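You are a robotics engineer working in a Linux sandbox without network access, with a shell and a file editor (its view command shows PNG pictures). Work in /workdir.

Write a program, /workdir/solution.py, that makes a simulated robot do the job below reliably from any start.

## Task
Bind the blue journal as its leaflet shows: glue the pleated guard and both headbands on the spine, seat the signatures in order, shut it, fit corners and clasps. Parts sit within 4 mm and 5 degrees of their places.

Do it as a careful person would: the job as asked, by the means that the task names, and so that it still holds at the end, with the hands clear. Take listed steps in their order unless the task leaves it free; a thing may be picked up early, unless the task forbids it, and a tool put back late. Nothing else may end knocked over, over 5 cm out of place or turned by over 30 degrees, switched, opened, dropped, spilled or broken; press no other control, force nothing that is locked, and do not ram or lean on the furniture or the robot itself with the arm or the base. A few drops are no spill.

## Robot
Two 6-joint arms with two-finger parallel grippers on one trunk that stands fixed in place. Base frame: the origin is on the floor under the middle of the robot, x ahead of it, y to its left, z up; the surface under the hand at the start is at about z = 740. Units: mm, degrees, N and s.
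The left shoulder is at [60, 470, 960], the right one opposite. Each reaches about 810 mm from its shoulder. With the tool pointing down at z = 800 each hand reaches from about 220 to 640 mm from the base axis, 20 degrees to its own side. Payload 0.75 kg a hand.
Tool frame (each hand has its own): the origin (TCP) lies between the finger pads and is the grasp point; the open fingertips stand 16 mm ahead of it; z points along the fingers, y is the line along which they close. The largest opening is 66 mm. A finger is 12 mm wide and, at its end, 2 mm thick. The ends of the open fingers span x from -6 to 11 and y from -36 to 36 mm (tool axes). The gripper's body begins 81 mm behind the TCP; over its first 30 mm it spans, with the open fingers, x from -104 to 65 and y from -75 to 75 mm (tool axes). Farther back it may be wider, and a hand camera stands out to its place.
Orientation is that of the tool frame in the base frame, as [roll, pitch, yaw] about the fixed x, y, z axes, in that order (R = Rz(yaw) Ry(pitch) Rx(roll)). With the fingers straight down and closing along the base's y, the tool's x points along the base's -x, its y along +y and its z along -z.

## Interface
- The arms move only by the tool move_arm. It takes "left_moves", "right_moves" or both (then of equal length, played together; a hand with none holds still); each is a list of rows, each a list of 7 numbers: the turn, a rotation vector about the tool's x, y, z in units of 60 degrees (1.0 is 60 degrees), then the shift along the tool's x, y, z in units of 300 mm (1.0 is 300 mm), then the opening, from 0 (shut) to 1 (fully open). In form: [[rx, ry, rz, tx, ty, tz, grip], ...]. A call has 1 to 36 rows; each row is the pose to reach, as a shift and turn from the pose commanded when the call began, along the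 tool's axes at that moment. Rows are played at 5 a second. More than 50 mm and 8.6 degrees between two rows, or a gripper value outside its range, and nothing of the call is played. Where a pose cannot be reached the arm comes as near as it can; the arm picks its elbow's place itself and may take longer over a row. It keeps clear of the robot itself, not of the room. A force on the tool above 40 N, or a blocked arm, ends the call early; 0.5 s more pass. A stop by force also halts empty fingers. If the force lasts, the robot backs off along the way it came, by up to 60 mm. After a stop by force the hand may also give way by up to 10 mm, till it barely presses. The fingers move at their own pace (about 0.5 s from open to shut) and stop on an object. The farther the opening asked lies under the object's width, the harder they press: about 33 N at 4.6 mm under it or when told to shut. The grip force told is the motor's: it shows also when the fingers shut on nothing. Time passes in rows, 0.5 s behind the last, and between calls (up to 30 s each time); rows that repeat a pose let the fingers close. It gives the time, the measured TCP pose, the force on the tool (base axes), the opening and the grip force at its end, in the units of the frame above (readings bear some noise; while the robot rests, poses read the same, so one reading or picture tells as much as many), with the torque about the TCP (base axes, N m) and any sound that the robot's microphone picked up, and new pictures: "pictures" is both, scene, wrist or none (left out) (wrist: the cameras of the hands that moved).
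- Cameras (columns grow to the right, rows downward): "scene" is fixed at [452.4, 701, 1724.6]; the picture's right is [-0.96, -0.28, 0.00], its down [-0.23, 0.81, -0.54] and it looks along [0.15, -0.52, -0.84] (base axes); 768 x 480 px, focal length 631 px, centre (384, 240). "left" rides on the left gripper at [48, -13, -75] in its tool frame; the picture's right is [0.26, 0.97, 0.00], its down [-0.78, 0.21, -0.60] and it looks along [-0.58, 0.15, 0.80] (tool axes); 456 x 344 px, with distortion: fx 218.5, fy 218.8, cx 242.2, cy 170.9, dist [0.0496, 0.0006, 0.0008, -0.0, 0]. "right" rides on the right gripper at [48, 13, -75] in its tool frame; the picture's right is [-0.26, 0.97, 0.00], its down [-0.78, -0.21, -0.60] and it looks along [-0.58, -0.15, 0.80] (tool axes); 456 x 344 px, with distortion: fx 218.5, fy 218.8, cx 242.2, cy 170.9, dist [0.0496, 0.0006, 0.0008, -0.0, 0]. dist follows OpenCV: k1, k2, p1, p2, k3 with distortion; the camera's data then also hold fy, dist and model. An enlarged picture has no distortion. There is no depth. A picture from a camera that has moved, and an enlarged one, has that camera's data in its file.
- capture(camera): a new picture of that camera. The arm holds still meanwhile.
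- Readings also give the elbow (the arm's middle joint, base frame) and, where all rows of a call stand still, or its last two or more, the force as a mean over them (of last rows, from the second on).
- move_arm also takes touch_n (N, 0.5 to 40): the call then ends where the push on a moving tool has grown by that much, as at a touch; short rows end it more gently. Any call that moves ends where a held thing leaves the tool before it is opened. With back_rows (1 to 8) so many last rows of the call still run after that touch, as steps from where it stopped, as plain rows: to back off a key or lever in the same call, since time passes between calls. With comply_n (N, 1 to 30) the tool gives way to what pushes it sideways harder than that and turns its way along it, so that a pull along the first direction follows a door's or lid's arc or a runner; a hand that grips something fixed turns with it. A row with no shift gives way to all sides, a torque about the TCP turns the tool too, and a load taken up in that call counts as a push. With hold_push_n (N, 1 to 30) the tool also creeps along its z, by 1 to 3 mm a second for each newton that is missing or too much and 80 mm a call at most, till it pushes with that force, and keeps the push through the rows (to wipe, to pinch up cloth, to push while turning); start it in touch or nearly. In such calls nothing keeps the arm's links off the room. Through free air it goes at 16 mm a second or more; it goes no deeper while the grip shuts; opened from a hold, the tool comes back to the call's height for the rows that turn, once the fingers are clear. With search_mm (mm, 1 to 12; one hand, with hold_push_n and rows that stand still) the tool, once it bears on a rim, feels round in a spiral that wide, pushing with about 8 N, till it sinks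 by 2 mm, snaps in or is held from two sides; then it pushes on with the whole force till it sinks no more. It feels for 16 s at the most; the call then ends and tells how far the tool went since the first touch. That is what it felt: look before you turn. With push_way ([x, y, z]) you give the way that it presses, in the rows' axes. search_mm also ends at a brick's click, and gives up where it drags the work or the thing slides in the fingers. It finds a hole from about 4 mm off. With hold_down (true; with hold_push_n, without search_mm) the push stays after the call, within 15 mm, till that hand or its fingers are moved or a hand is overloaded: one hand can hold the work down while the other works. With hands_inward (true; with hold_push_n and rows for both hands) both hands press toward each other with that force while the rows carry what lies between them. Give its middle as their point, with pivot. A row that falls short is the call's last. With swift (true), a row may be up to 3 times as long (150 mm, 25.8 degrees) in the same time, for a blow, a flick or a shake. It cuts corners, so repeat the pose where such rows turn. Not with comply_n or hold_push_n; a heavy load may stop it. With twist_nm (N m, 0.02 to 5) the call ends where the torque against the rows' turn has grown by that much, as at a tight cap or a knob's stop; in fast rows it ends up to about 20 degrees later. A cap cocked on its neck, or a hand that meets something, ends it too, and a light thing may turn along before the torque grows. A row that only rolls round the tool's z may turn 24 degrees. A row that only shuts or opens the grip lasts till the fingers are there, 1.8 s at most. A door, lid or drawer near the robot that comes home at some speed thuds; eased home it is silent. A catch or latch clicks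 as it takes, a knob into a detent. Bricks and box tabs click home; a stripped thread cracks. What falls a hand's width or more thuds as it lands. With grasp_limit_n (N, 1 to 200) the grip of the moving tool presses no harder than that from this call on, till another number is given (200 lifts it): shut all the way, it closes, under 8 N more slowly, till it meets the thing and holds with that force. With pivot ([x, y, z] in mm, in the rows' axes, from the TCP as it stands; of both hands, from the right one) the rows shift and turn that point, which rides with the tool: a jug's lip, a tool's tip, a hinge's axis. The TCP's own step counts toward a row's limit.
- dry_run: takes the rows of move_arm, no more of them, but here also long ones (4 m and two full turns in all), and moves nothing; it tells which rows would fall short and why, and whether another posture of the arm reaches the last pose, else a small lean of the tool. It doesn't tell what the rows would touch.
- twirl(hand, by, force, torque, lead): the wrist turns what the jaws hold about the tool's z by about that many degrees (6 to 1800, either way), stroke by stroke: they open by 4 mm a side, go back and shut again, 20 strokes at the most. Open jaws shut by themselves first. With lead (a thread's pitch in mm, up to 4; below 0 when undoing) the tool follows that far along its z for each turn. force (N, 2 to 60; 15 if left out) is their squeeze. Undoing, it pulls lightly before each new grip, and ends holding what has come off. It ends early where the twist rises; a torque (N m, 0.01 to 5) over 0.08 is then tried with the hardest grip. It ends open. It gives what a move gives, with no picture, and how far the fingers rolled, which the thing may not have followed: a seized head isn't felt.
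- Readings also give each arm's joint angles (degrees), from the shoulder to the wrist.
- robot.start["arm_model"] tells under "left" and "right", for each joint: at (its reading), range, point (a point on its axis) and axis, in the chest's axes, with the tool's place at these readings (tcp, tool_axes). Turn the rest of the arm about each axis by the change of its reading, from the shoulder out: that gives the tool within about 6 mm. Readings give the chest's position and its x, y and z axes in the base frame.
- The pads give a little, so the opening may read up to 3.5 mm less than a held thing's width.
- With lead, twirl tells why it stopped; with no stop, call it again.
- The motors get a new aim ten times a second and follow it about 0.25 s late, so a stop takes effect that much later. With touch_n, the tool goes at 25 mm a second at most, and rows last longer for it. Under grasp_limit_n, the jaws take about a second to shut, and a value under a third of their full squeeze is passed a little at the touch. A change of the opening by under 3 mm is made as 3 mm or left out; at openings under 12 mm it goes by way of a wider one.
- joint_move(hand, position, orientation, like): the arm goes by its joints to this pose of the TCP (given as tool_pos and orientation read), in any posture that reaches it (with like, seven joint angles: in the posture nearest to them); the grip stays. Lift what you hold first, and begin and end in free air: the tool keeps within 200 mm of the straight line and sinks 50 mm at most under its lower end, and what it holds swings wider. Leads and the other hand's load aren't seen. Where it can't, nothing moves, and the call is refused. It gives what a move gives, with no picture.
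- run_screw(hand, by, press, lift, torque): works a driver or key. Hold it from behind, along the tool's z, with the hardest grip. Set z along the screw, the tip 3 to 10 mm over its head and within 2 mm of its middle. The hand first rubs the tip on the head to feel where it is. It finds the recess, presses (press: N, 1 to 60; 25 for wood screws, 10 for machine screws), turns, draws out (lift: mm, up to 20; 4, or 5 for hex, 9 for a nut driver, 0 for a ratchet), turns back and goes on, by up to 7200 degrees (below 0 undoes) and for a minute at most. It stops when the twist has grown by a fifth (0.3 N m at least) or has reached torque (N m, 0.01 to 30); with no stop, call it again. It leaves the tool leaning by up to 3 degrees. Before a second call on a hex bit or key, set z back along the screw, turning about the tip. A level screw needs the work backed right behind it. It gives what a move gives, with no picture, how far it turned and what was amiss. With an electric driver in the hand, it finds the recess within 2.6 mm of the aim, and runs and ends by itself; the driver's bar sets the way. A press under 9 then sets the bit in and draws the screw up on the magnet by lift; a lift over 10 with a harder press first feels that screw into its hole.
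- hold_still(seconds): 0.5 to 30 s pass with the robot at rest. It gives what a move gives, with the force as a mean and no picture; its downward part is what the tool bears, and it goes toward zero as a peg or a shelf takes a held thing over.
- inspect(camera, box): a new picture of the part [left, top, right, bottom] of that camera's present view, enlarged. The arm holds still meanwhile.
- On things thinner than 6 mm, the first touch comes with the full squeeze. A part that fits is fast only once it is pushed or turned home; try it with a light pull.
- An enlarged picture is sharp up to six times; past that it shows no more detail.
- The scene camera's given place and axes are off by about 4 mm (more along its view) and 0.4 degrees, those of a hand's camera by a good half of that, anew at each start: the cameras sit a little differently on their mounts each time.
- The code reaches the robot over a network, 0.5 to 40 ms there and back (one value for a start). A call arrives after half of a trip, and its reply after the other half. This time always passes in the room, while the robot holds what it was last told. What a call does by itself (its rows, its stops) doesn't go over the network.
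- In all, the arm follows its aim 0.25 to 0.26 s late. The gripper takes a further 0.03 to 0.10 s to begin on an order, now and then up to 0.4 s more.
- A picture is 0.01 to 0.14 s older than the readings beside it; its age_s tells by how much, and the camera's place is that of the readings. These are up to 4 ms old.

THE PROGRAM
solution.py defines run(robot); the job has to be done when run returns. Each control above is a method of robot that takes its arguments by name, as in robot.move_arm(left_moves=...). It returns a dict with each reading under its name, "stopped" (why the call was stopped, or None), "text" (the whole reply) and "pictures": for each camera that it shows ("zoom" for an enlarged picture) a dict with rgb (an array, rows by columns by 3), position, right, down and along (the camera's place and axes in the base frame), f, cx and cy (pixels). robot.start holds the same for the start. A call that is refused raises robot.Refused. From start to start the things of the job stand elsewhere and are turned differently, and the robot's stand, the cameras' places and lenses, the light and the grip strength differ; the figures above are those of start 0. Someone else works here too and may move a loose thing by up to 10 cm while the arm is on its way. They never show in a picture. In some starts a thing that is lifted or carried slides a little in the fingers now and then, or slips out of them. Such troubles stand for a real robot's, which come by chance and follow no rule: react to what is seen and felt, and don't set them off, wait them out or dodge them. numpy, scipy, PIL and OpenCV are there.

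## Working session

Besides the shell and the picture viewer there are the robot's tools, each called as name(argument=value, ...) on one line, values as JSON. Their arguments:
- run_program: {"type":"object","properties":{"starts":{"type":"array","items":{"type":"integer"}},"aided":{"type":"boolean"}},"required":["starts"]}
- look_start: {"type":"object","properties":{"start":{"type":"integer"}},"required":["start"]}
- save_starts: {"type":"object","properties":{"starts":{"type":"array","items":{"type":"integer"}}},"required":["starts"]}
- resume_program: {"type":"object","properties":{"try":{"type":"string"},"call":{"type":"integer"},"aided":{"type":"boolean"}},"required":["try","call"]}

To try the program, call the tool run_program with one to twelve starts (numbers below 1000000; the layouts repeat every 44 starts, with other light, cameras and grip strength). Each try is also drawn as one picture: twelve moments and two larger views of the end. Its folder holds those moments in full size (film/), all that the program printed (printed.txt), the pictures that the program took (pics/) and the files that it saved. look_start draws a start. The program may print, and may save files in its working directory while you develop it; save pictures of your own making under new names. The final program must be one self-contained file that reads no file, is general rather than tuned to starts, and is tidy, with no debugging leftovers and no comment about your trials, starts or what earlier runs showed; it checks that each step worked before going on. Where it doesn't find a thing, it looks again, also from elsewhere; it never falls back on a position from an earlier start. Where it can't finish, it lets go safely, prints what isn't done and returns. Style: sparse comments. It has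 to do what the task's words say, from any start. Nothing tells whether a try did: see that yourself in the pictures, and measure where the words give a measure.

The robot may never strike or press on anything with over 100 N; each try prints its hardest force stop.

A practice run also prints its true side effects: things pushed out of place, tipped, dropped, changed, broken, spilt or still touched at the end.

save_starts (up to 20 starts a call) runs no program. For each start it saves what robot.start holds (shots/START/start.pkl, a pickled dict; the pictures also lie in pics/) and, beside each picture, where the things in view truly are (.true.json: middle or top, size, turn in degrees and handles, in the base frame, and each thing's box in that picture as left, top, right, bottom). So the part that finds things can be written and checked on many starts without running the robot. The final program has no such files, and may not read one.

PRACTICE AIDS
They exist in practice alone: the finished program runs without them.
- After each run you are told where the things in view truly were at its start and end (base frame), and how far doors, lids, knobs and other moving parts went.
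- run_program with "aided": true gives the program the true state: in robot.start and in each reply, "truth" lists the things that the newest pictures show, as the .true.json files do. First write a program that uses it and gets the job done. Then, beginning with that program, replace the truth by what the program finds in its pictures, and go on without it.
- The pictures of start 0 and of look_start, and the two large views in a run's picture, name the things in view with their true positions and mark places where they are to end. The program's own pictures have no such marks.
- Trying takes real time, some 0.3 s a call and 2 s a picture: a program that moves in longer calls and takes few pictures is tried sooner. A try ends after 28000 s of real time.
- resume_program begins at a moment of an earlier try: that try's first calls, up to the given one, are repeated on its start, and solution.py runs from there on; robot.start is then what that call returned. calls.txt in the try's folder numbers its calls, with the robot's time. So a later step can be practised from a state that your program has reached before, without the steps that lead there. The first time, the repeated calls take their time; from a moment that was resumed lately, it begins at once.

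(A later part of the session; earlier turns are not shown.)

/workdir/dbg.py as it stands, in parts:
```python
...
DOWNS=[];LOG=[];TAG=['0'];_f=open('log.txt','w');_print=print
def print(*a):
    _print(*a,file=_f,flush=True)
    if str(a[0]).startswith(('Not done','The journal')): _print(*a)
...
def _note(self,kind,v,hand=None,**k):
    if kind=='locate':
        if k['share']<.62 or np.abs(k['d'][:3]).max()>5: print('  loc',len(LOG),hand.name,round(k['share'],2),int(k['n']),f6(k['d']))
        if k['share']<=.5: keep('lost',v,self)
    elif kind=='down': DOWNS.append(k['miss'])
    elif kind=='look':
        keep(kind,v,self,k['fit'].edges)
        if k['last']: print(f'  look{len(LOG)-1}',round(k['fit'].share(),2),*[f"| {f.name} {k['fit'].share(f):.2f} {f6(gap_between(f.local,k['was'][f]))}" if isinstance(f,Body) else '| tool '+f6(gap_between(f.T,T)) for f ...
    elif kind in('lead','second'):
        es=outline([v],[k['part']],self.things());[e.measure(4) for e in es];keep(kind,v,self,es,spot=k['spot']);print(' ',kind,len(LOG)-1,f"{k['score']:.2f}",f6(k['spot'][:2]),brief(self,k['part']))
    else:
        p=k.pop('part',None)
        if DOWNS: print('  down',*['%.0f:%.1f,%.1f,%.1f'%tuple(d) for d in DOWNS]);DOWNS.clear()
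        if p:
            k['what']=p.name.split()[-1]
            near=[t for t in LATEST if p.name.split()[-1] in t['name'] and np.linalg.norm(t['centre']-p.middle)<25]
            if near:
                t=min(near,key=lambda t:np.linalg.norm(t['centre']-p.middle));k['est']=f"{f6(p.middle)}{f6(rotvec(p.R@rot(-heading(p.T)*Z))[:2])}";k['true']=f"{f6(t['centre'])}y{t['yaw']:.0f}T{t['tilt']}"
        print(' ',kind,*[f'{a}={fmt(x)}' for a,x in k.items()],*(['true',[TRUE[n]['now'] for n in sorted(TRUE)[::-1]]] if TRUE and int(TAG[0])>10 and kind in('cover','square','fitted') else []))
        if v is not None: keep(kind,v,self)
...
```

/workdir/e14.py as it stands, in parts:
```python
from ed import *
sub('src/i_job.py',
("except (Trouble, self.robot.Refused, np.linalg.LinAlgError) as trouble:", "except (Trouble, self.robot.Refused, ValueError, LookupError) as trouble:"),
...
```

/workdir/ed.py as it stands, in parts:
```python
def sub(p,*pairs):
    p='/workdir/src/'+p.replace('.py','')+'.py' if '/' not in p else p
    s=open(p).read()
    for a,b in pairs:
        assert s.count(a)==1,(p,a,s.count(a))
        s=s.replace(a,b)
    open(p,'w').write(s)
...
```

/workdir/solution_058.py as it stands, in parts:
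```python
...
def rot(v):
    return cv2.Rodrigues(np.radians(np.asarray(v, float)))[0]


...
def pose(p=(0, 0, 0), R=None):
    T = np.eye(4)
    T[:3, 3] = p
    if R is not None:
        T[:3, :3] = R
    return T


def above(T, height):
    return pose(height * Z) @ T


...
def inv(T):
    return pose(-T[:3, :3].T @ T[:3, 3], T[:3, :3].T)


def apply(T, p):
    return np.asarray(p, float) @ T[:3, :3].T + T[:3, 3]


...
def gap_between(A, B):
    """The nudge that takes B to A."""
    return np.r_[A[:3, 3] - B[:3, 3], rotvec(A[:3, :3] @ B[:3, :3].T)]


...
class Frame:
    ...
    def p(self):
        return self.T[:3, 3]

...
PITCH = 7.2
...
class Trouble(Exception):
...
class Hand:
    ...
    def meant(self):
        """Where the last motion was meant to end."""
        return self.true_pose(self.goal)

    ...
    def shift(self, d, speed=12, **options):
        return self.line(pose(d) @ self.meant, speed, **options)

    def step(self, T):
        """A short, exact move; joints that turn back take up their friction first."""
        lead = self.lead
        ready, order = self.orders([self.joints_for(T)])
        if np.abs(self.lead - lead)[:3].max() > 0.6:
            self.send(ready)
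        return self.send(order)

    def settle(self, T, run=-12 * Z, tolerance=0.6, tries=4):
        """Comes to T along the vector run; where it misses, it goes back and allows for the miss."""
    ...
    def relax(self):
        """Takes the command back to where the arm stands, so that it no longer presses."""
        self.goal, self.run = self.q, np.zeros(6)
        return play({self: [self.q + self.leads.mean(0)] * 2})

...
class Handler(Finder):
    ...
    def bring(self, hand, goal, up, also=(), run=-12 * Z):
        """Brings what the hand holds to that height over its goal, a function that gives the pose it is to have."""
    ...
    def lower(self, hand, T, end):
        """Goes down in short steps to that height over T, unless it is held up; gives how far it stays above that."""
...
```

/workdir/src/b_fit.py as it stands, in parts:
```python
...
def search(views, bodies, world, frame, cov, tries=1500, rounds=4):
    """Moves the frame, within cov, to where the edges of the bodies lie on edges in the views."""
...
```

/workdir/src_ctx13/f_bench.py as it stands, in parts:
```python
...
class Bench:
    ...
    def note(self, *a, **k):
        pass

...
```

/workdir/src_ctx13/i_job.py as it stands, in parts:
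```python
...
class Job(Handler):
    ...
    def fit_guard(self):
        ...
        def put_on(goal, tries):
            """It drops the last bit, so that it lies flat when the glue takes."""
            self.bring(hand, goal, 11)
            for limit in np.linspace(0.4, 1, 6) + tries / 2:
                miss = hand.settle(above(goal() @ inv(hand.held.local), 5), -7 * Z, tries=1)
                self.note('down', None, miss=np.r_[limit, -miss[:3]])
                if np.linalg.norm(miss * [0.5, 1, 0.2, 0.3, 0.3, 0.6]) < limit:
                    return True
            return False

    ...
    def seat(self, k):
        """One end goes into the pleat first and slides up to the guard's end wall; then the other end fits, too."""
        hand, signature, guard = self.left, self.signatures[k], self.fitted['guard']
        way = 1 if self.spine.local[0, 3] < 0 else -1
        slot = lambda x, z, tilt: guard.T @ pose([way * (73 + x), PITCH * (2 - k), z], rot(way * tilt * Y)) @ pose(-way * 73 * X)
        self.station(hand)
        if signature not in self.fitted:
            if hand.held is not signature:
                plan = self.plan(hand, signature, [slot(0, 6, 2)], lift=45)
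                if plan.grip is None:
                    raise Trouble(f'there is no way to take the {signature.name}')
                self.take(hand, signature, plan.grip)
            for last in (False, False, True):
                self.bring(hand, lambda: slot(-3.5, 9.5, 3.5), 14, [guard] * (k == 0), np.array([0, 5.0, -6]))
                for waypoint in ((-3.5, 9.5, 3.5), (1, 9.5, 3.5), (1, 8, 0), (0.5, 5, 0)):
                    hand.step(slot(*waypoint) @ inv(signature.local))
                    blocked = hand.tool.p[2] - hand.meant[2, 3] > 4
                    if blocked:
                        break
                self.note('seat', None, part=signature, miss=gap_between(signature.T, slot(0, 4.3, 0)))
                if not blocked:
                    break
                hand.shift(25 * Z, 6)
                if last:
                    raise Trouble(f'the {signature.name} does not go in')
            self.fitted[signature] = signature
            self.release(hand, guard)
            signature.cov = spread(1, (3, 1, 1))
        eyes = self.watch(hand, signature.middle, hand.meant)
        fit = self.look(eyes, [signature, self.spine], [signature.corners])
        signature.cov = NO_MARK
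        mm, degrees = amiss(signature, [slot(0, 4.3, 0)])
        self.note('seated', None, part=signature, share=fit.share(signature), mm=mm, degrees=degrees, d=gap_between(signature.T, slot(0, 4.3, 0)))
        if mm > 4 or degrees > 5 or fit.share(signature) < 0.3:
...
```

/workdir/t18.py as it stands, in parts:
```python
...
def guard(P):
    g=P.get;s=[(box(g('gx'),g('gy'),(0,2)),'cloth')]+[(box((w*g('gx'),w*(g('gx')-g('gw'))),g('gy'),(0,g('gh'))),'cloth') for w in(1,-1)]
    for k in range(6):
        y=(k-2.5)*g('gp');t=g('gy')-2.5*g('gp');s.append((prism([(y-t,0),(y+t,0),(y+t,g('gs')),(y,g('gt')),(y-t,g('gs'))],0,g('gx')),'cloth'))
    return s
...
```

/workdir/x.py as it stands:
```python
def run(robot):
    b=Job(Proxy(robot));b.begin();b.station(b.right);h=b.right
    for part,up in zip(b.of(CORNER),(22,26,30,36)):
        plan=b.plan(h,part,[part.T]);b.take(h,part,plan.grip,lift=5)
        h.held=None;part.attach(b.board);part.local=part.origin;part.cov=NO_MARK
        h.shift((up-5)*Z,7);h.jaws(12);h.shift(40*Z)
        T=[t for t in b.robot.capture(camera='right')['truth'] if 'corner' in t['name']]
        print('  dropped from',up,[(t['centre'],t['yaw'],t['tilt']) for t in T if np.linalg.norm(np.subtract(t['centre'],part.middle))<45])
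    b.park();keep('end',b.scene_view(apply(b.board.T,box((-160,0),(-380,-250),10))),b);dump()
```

resume_program(try="059_start33", call=427, aided=true)

```text
start 33: the program ran to its end; ended at 556 s after 5 calls; force stops 0; side effects: none; picture: runs/063_start33/film.png
truly, at the start (base frame, mm): pleated guard middle [310.0, 111.0, 757.0], turned -15.0 degrees; striped headband middle [464.0, -162.0, 756.0], turned -50.0 degrees; striped headband middle [581.0, -146.0, 754.0], turned 44.0 degrees; red tabbed signature middle [442.0, 439.0, 800.0], turned -90.0 degrees; yellow tabbed signature middle [442.0, 363.0, 800.0], turned -90.0 degrees; green tabbed signature middle [442.0, 515.0, 800.0], turned -90.0 degrees; blue tabbed signature middle [442.0, 401.0, 800.0], turned -90.0 degrees; purple tabbed signature middle [442.0, 477.0, 800.0], turned -90.0 degrees; brass corner middle [392.0, -120.0, 776.0], turned -90.0 degrees; brass corner middle [323.0, -120.0, 776.0], turned 90.0 degrees; brass corner middle [392.0, -180.0, 776.0], turned -90.0 degrees; brass corner middle [323.0, -180.0, 776.0], turned 90.0 degrees; brass clasp middle [357.0, -35.0, 760.0], turned -86.0 degrees; brass clasp middle [307.0, -35.0, 760.0], turned -95.0 degrees; case back board middle [452.0, 86.0, 772.0], turned to -0.0 degrees (shut 90.0, open 0.0); nozzle glue bottle middle [517.0, -170.0, 813.0], turned -90.0 degrees
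truly, at the end (base frame, mm): pleated guard middle [358.0, -1.0, 783.0], turned 90.0 degrees; striped headband middle [457.0, -220.0, 756.0], turned -90.0 degrees; red tabbed signature middle [348.0, 275.0, 800.0], turned -90.0 degrees; yellow tabbed signature middle [348.0, 199.0, 800.0], turned -90.0 degrees; green tabbed signature middle [349.0, 348.0, 800.0], turned -90.0 degrees; blue tabbed signature middle [348.0, 237.0, 800.0], turned -90.0 degrees; purple tabbed signature middle [348.0, 310.0, 800.0], turned -90.0 degrees; brass corner middle [297.0, -284.0, 776.0], turned -90.0 degrees; brass corner middle [228.0, -284.0, 776.0], turned 90.0 degrees; brass corner middle [297.0, -344.0, 776.0], turned -90.0 degrees; brass corner middle [228.0, -344.0, 776.0], turned 90.0 degrees; brass clasp middle [212.0, -199.0, 760.0], turned -95.0 degrees; blue journal case middle [358.0, 1.0, 772.0], turned -90.0 degrees; binding board middle [338.0, 1.0, 767.0], turned -90.0 degrees; case back board middle [358.0, -78.0, 772.0], turned to -0.0 degrees (shut 90.0, open 0.0); case front board middle [358.0, 80.0, 772.0], turned to -0.0 degrees (shut 90.0, open 0.0)
truly, parts that move: case back board turns from 90 (shut) to 0 (open) degrees: -0 at the start, -0.1 to -0 on the way, -0 at the end; case front board turns from 90 (shut) to 0 (open) degrees: -0 at the start, -0 to -0 on the way, -0 at the end
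start 548.7 [355.2, 2.2, 796.2] [179.5, -5.0, 2.0] 36.7 [59.6, 50.5, 0.0, 60.9, -4.9, 66.4, -120.6]
hold 550.2 [354.6, -0.0, 792.9] [178.8, -4.8, 1.9] 36.7 [59.6, 50.9, 0.0, 60.9, -5.1, 66.7, -120.3]
rows shut 551.3 [354.6, 0.1, 792.9] [178.8, -4.8, 1.9] 36.7 [59.6, 50.9, 0.0, 60.9, -5.1, 66.8, -120.3]
rows shut 552.4 [354.7, 0.1, 792.8] [178.8, -4.8, 1.9] 36.7 [59.6, 50.9, 0.0, 60.8, -5.1, 66.8, -120.3]
open 554.6 [354.7, 0.2, 792.8] [178.8, -4.8, 1.9] 49.8 [59.6, 50.9, 0.0, 60.8, -5.1, 66.8, -120.3]
open 555.7 [354.7, 0.2, 792.9] [178.8, -4.8, 1.9] 49.8 [59.6, 50.9, 0.0, 60.8, -5.1, 66.8, -120.3]
```

```bash
cd /workdir && python3 - <<'E'
import glob,re
for f in sorted(glob.glob('runs/05[2-9]_start*/log.txt')):
    L=[l for l in open(f) if l.startswith(('  seat','  bring','==')) and ('signature' in l)]
    for i,l in enumerate(L):
        if l.startswith('  seat ') and float(re.search(r'miss=\[(.*?)\]',l).group(1).split()[2])>10:
            print(f[5:-8])
            for x in L[i-1:i+3]: print('   ',re.sub(r'what=signature ','',x.strip()).replace('-0.0','0'))
E
```

```text
053_start103
    bring miss=[0.0 -0.2 0.7 0 0 -0.1] est=[390.0 -12.2 853.8][-0.1 3.3] true=[391.0 -13.0 847.0]y-88T1
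    seat miss=[-2.5 -2.5 15.3 -0.3 2.6 -0.7] est=[390.0 -14.6 846.2][-0.3 2.3] true=[391.0 -15.0 840.0]y-89T2
    bring miss=[0.4 0.0 -0.3 0.2 0 0.1] est=[389.8 -12.5 854.8][-0.3 3.3] true=[387.0 -13.0 854.0]y-89T3
    seat miss=[0.7 0.0 2.0 0.0 0 0.1] est=[391.1 -12.4 832.9][0.0 -0.2] true=[388.0 -13.0 833.0]y-89T0
053_start114
    bring miss=[-0.2 0 0.4 -0.2 -0.2 0.1] est=[359.1 10.1 853.8][0.2 3.5] true=[370.0 18.0 854.0]y-87T4
    seat miss=[-1.4 -1.4 16.1 -0.6 3.1 0.3] est=[360.7 9.1 846.8][-0.5 3.0] true=[372.0 17.0 847.0]y-86T2
    bring miss=[0 0.2 0.5 0.0 0.1 -0.1] est=[358.9 9.9 853.9][0 3.2] true=[370.0 17.0 854.0]y-87T3
    seat miss=[0.4 0.5 -0.3 -0.1 0 0.2] est=[359.3 10.7 830.4][0 -0.2] true=[370.0 18.0 831.0]y-87T1
053_start94
    bring miss=[-0.3 0.2 0.2 -0.2 -0.1 -0.1] est=[365.7 14.7 854.7][-0.3 3.8] true=[367.0 18.0 855.0]y-90T4
    seat miss=[-2.7 -2.1 13.9 -0.4 3.4 -0.5] est=[366.1 12.7 845.2][-0.9 3.6] true=[369.0 17.0 848.0]y-91T2
    bring miss=[-0.5 0.2 -0.3 0.0 0 0.0] est=[366.0 14.2 855.3][-0.6 3.8] true=[367.0 19.0 856.0]y-90T4
    seat miss=[0.8 0.1 0.7 0 0 -0.1] est=[366.4 14.4 832.2][-0.6 0.2] true=[367.0 19.0 833.0]y-90T1
053_start97
    bring miss=[-0.1 0.5 -0.1 -0.1 -0.2 -0.1] est=[367.3 -4.8 854.6][0.1 -3.5] true=[367.0 -6.0 853.0]y-90T4
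    seat miss=[11.6 1.9 14.9 -0.3 -4.3 0.4] est=[374.9 -2.3 845.6][-0.3 -4.5] true=[371.0 -3.0 846.0]y-89T0
    bring miss=[-0.5 -0.4 0.1 -0.1 -0.2 -0.1] est=[367.6 -4.2 854.5][0.1 -3.5] true=[367.0 -5.0 854.0]y-90T3
    seat miss=[-0.2 -0.2 0.9 -0.1 -0.3 0.1] est=[366.8 -4.7 831.9][-0.1 -0.5] true=[366.0 -5.0 831.0]y-90T1
054_start102
    bring miss=[-0.2 -0.2 0.0 0.0 0 0] est=[366.3 8.8 854.3][0.0 -3.6] true=[360.0 7.0 855.0]y-89T4
    seat miss=[8.7 -1.5 17.8 -0.5 -4.4 0] est=[370.7 7.5 848.5][-0.6 -4.6] true=[362.0 6.0 848.0]y-89T2
    bring miss=[-0.3 0.4 -0.9 -0.2 -0.1 -0.2] est=[366.3 8.6 855.2][0.2 -3.6] true=[360.0 7.0 856.0]y-89T3
    seat miss=[-0.3 0.5 0.2 0 0.2 0.0] est=[365.9 9.3 831.0][-0.1 0.0] true=[360.0 8.0 832.0]y-89T1
054_start107
    bring miss=[0.4 0.1 0.4 -0.2 0 -0.1] est=[365.6 -6.9 854.1][0.3 -3.6] true=[360.0 -5.0 853.0]y-90T3
    seat miss=[10.5 -0.3 14.6 -0.7 -4.2 0.2] est=[372.6 -6.8 845.3][-0.7 -4.2] true=[364.0 -4.0 845.0]y-89T1
    bring miss=[-0.1 0.4 -0.1 0 -0.2 -0.2] est=[365.7 -7.2 854.6][0.1 -3.4] true=[361.0 -5.0 854.0]y-89T3
    seat miss=[-1.2 -0.4 0.9 -0.2 0.0 0.1] est=[364.4 -7.1 831.7][-0.3 -0.1] true=[359.0 -5.0 831.0]y-90T1
054_start88
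    bring miss=[-0.4 0.1 -0.1 -0.1 -0.2 -0.1] est=[386.5 -4.0 854.6][0 3.6] true=[388.0 -5.0 854.0]y-89T4
    seat miss=[-3.7 -3.9 17.3 -0.4 2.7 -0.2] est=[385.3 -7.5 848.1][-0.5 2.6] true=[387.0 -7.0 847.0]y-88T3
    bring miss=[-0.1 0.4 -0.3 -0.2 -0.1 0.2] est=[386.4 -4.1 854.8][0.0 3.5] true=[388.0 -5.0 854.0]y-89T3
    seat miss=[0.1 0.0 0.8 0.0 -0.1 0.1] est=[386.7 -4.0 831.6][0 -0.2] true=[388.0 -5.0 831.0]y-89T1
054_start96
    bring miss=[-0.1 -0.9 1.0 -0.2 -0.3 0] est=[364.9 -1.1 853.4][0.3 -3.3] true=[365.0 4.0 853.0]y-89T4
    seat miss=[12.1 1.1 15.5 -0.5 -4.1 0.1] est=[373.2 -0.6 846.3][-0.5 -4.3] true=[369.0 5.0 845.0]y-89T0
    bring miss=[0.2 -0.2 0.5 0.0 0 -0.1] est=[364.9 -2.2 854.0][0 -3.6] true=[364.0 3.0 854.0]y-89T4
    seat miss=[-0.5 -0.8 2.8 -0.4 -0.1 -0.1] est=[364.4 -2.7 833.7][-0.5 -0.2] true=[363.0 2.0 833.0]y-89T0
054_start96
    bring miss=[0.1 0.1 0.0 0.2 -0.1 -0.1] est=[364.7 -16.6 854.5][-0.2 -3.5] true=[363.0 -11.0 852.0]y-89T4
    seat miss=[8.4 1.3 13.8 -0.2 -3.9 0.1] est=[369.5 -14.8 844.6][-0.2 -4.0] true=[364.0 -10.0 845.0]y-89T0
    bring miss=[0.3 0.2 -0.2 0.1 0.1 -0.2] est=[364.8 -16.9 854.6][-0.1 -3.7] true=[363.0 -12.0 854.0]y-89T4
    seat miss=[1.4 0.5 -0.2 -0.2 -0.1 0.1] est=[366.1 -15.8 830.8][-0.3 -0.3] true=[365.0 -11.0 830.0]y-89T0
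057_start136
    bring miss=[0 0.5 0.3 0.0 -0.2 0.1] est=[386.5 6.2 854.0][0.1 3.5] true=[388.0 11.0 854.0]y-90T4
    seat miss=[-2.2 -1.9 15.9 -0.5 2.9 0.2] est=[387.4 5.4 846.7][-0.3 2.7] true=[390.0 10.0 847.0]y-89T2
    bring miss=[0.0 0.0 0.0 0 -0.2 0] est=[386.6 7.1 854.3][0.2 3.6] true=[389.0 11.0 854.0]y-90T4
    seat miss=[0.8 0.1 2.5 0 0.1 0.3] est=[387.9 7.2 833.4][0.1 -0.1] true=[390.0 11.0 833.0]y-89T2
057_start137
    bring miss=[0.2 0.3 -0.3 0.2 -0.1 -0.1] est=[366.8 -12.5 854.8][-0.3 3.5] true=[365.0 -12.0 854.0]y-88T4
    seat miss=[-2.0 -2.6 17.6 -0.6 2.7 -0.8] est=[367.7 -14.0 848.5][-0.6 2.6] true=[366.0 -12.0 849.0]y-88T3
    bring miss=[0 0.4 0.1 -0.1 -0.2 0.3] est=[366.8 -12.0 854.6][-0.1 3.6] true=[365.0 -11.0 854.0]y-88T4
    seat miss=[-2.4 -3.6 17.4 -0.5 2.5 -0.5] est=[367.1 -15.1 848.3][-0.6 2.4] true=[365.0 -13.0 848.0]y-88T4
057_start137
    bring miss=[0 0.4 0.1 -0.1 -0.2 0.3] est=[366.8 -12.0 854.6][-0.1 3.6] true=[365.0 -11.0 854.0]y-88T4
    seat miss=[-2.4 -3.6 17.4 -0.5 2.5 -0.5] est=[367.1 -15.1 848.3][-0.6 2.4] true=[365.0 -13.0 848.0]y-88T4
    bring miss=[-0.2 0.4 0.1 0.1 -0.1 -0.2] est=[367.2 -12.3 854.5][-0.3 3.5] true=[365.0 -12.0 854.0]y-88T4
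    seat miss=[-0.1 0.5 -0.8 0.1 -0.2 -0.2] est=[367.0 -11.4 830.1][0 -0.3] true=[365.0 -11.0 830.0]y-88T0
```

```bash
cd /workdir && cat > e15.py <<'E'
from ed import sub
sub('src/i_job.py',
("""                miss = hand.settle(above(goal() @ inv(hand.held.local), 5), -7 * Z, tries=1)
""","""                T = above(goal() @ inv(hand.held.local), 5)
                hand.settle(T, -7 * Z, tries=1)
                hand.relax()
                miss = gap_between(T, hand.tool.T)
"""),
('''"""It drops the last bit, so that it lies flat when the glue takes."""''',
 '''"""It drops the last bit, so that it lies flat when the glue takes; the arm is relaxed lest it creep on meanwhile."""'''),
("""        slot = lambda x, z, tilt: guard.T @ pose([way * (73 + x), PITCH * (2 - k), z], rot(way * tilt * Y)) @ pose(-way * 73 * X)
""","""        slot = lambda x, z, tilt, y=0: guard.T @ pose([way * (73 + x), PITCH * (2 - k) + y, z], rot(way * tilt * Y)) @ pose(-way * 73 * X)
        astray = lambda: apply(inv(slot(0, 0, 0)) @ signature.T, way * 73 * X)[1]
"""),
("""            for last in (False, False, True):
                self.bring(hand, lambda: slot(-3.5, 9.5, 3.5), 14, [guard] * (k == 0), np.array([0, 5.0, -6]))
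                for waypoint in ((-3.5, 9.5, 3.5), (1, 9.5, 3.5), (1, 8, 0), (0.5, 5, 0)):
                    hand.step(slot(*waypoint) @ inv(signature.local))
                    blocked = hand.tool.p[2] - hand.meant[2, 3] > 4
                    if blocked:
                        break
                self.note('seat', None, part=signature, miss=gap_between(signature.T, slot(0, 4.3, 0)))
                if not blocked:
                    break
                hand.shift(25 * Z, 6)
                if last:
                    raise Trouble(f'the {signature.name} does not go in')
""","""            aside = 0
            for _ in range(3):
                entry = lambda: slot(-3.5, 9.5, 3.5, aside)
                self.bring(hand, entry, 14, [guard] * (k == 0), np.array([0, 5.0, -6]))
                blocked = self.lower(hand, entry() @ inv(signature.local), 0) > 4 or abs(astray()) > PITCH / 2
                for waypoint in ((1, 9.5, 3.5), (1, 8, 0), (0.5, 5, 0)):
                    if not blocked:
                        hand.step(slot(*waypoint) @ inv(signature.local))
                        blocked = hand.tool.p[2] - hand.meant[2, 3] > 4
                self.note('seat', None, part=signature, miss=gap_between(signature.T, slot(0, 4.3, 0)), astray=astray(), aside=aside)
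                if not blocked:
                    break
                aside = -1.3 * np.sign(astray())
                hand.shift(25 * Z, 6)
            else:
                raise Trouble(f'the {signature.name} does not go in')
"""),
('''then the other end fits, too."""''','''then the other end fits, too.

        If it lands on a fold, the next try keeps a little away from that side."""'''))
sub('dbg.py',("""    elif kind=='down': DOWNS.append(k['miss'])
""","""    elif kind=='down':
        h=self.left;m=k['miss']
        if h.held in self.signatures:
            c=min(([w*73,0,0] for w in(1,-1)),key=lambda c:apply(h.meant@h.held.local,c)[2]);m=np.r_[m[0],apply(h.held.T,c)-apply(h.meant@h.held.local,c)]
        DOWNS.append(m)
"""))
E
python3 e15.py && echo 'LAST[0]=10' > x.py && ./build.sh dbg.py x.py
```

```text
Traceback (most recent call last):
  File "/workdir/e15.py", line 48, in <module>
    sub('dbg.py',("""    elif kind=='down': DOWNS.append(k['miss'])
    ~~~^^^^^^^^^^^^^^^^^^^^^^^^^^^^^^^^^^^^^^^^^^^^^^^^^^^^^^^^^^^^
  File "/workdir/ed.py", line 3, in sub
    s=open(p).read()
      ~~~~^^^
FileNotFoundError: [Errno 2] No such file or directory: '/workdir/src/dbg.py'
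```

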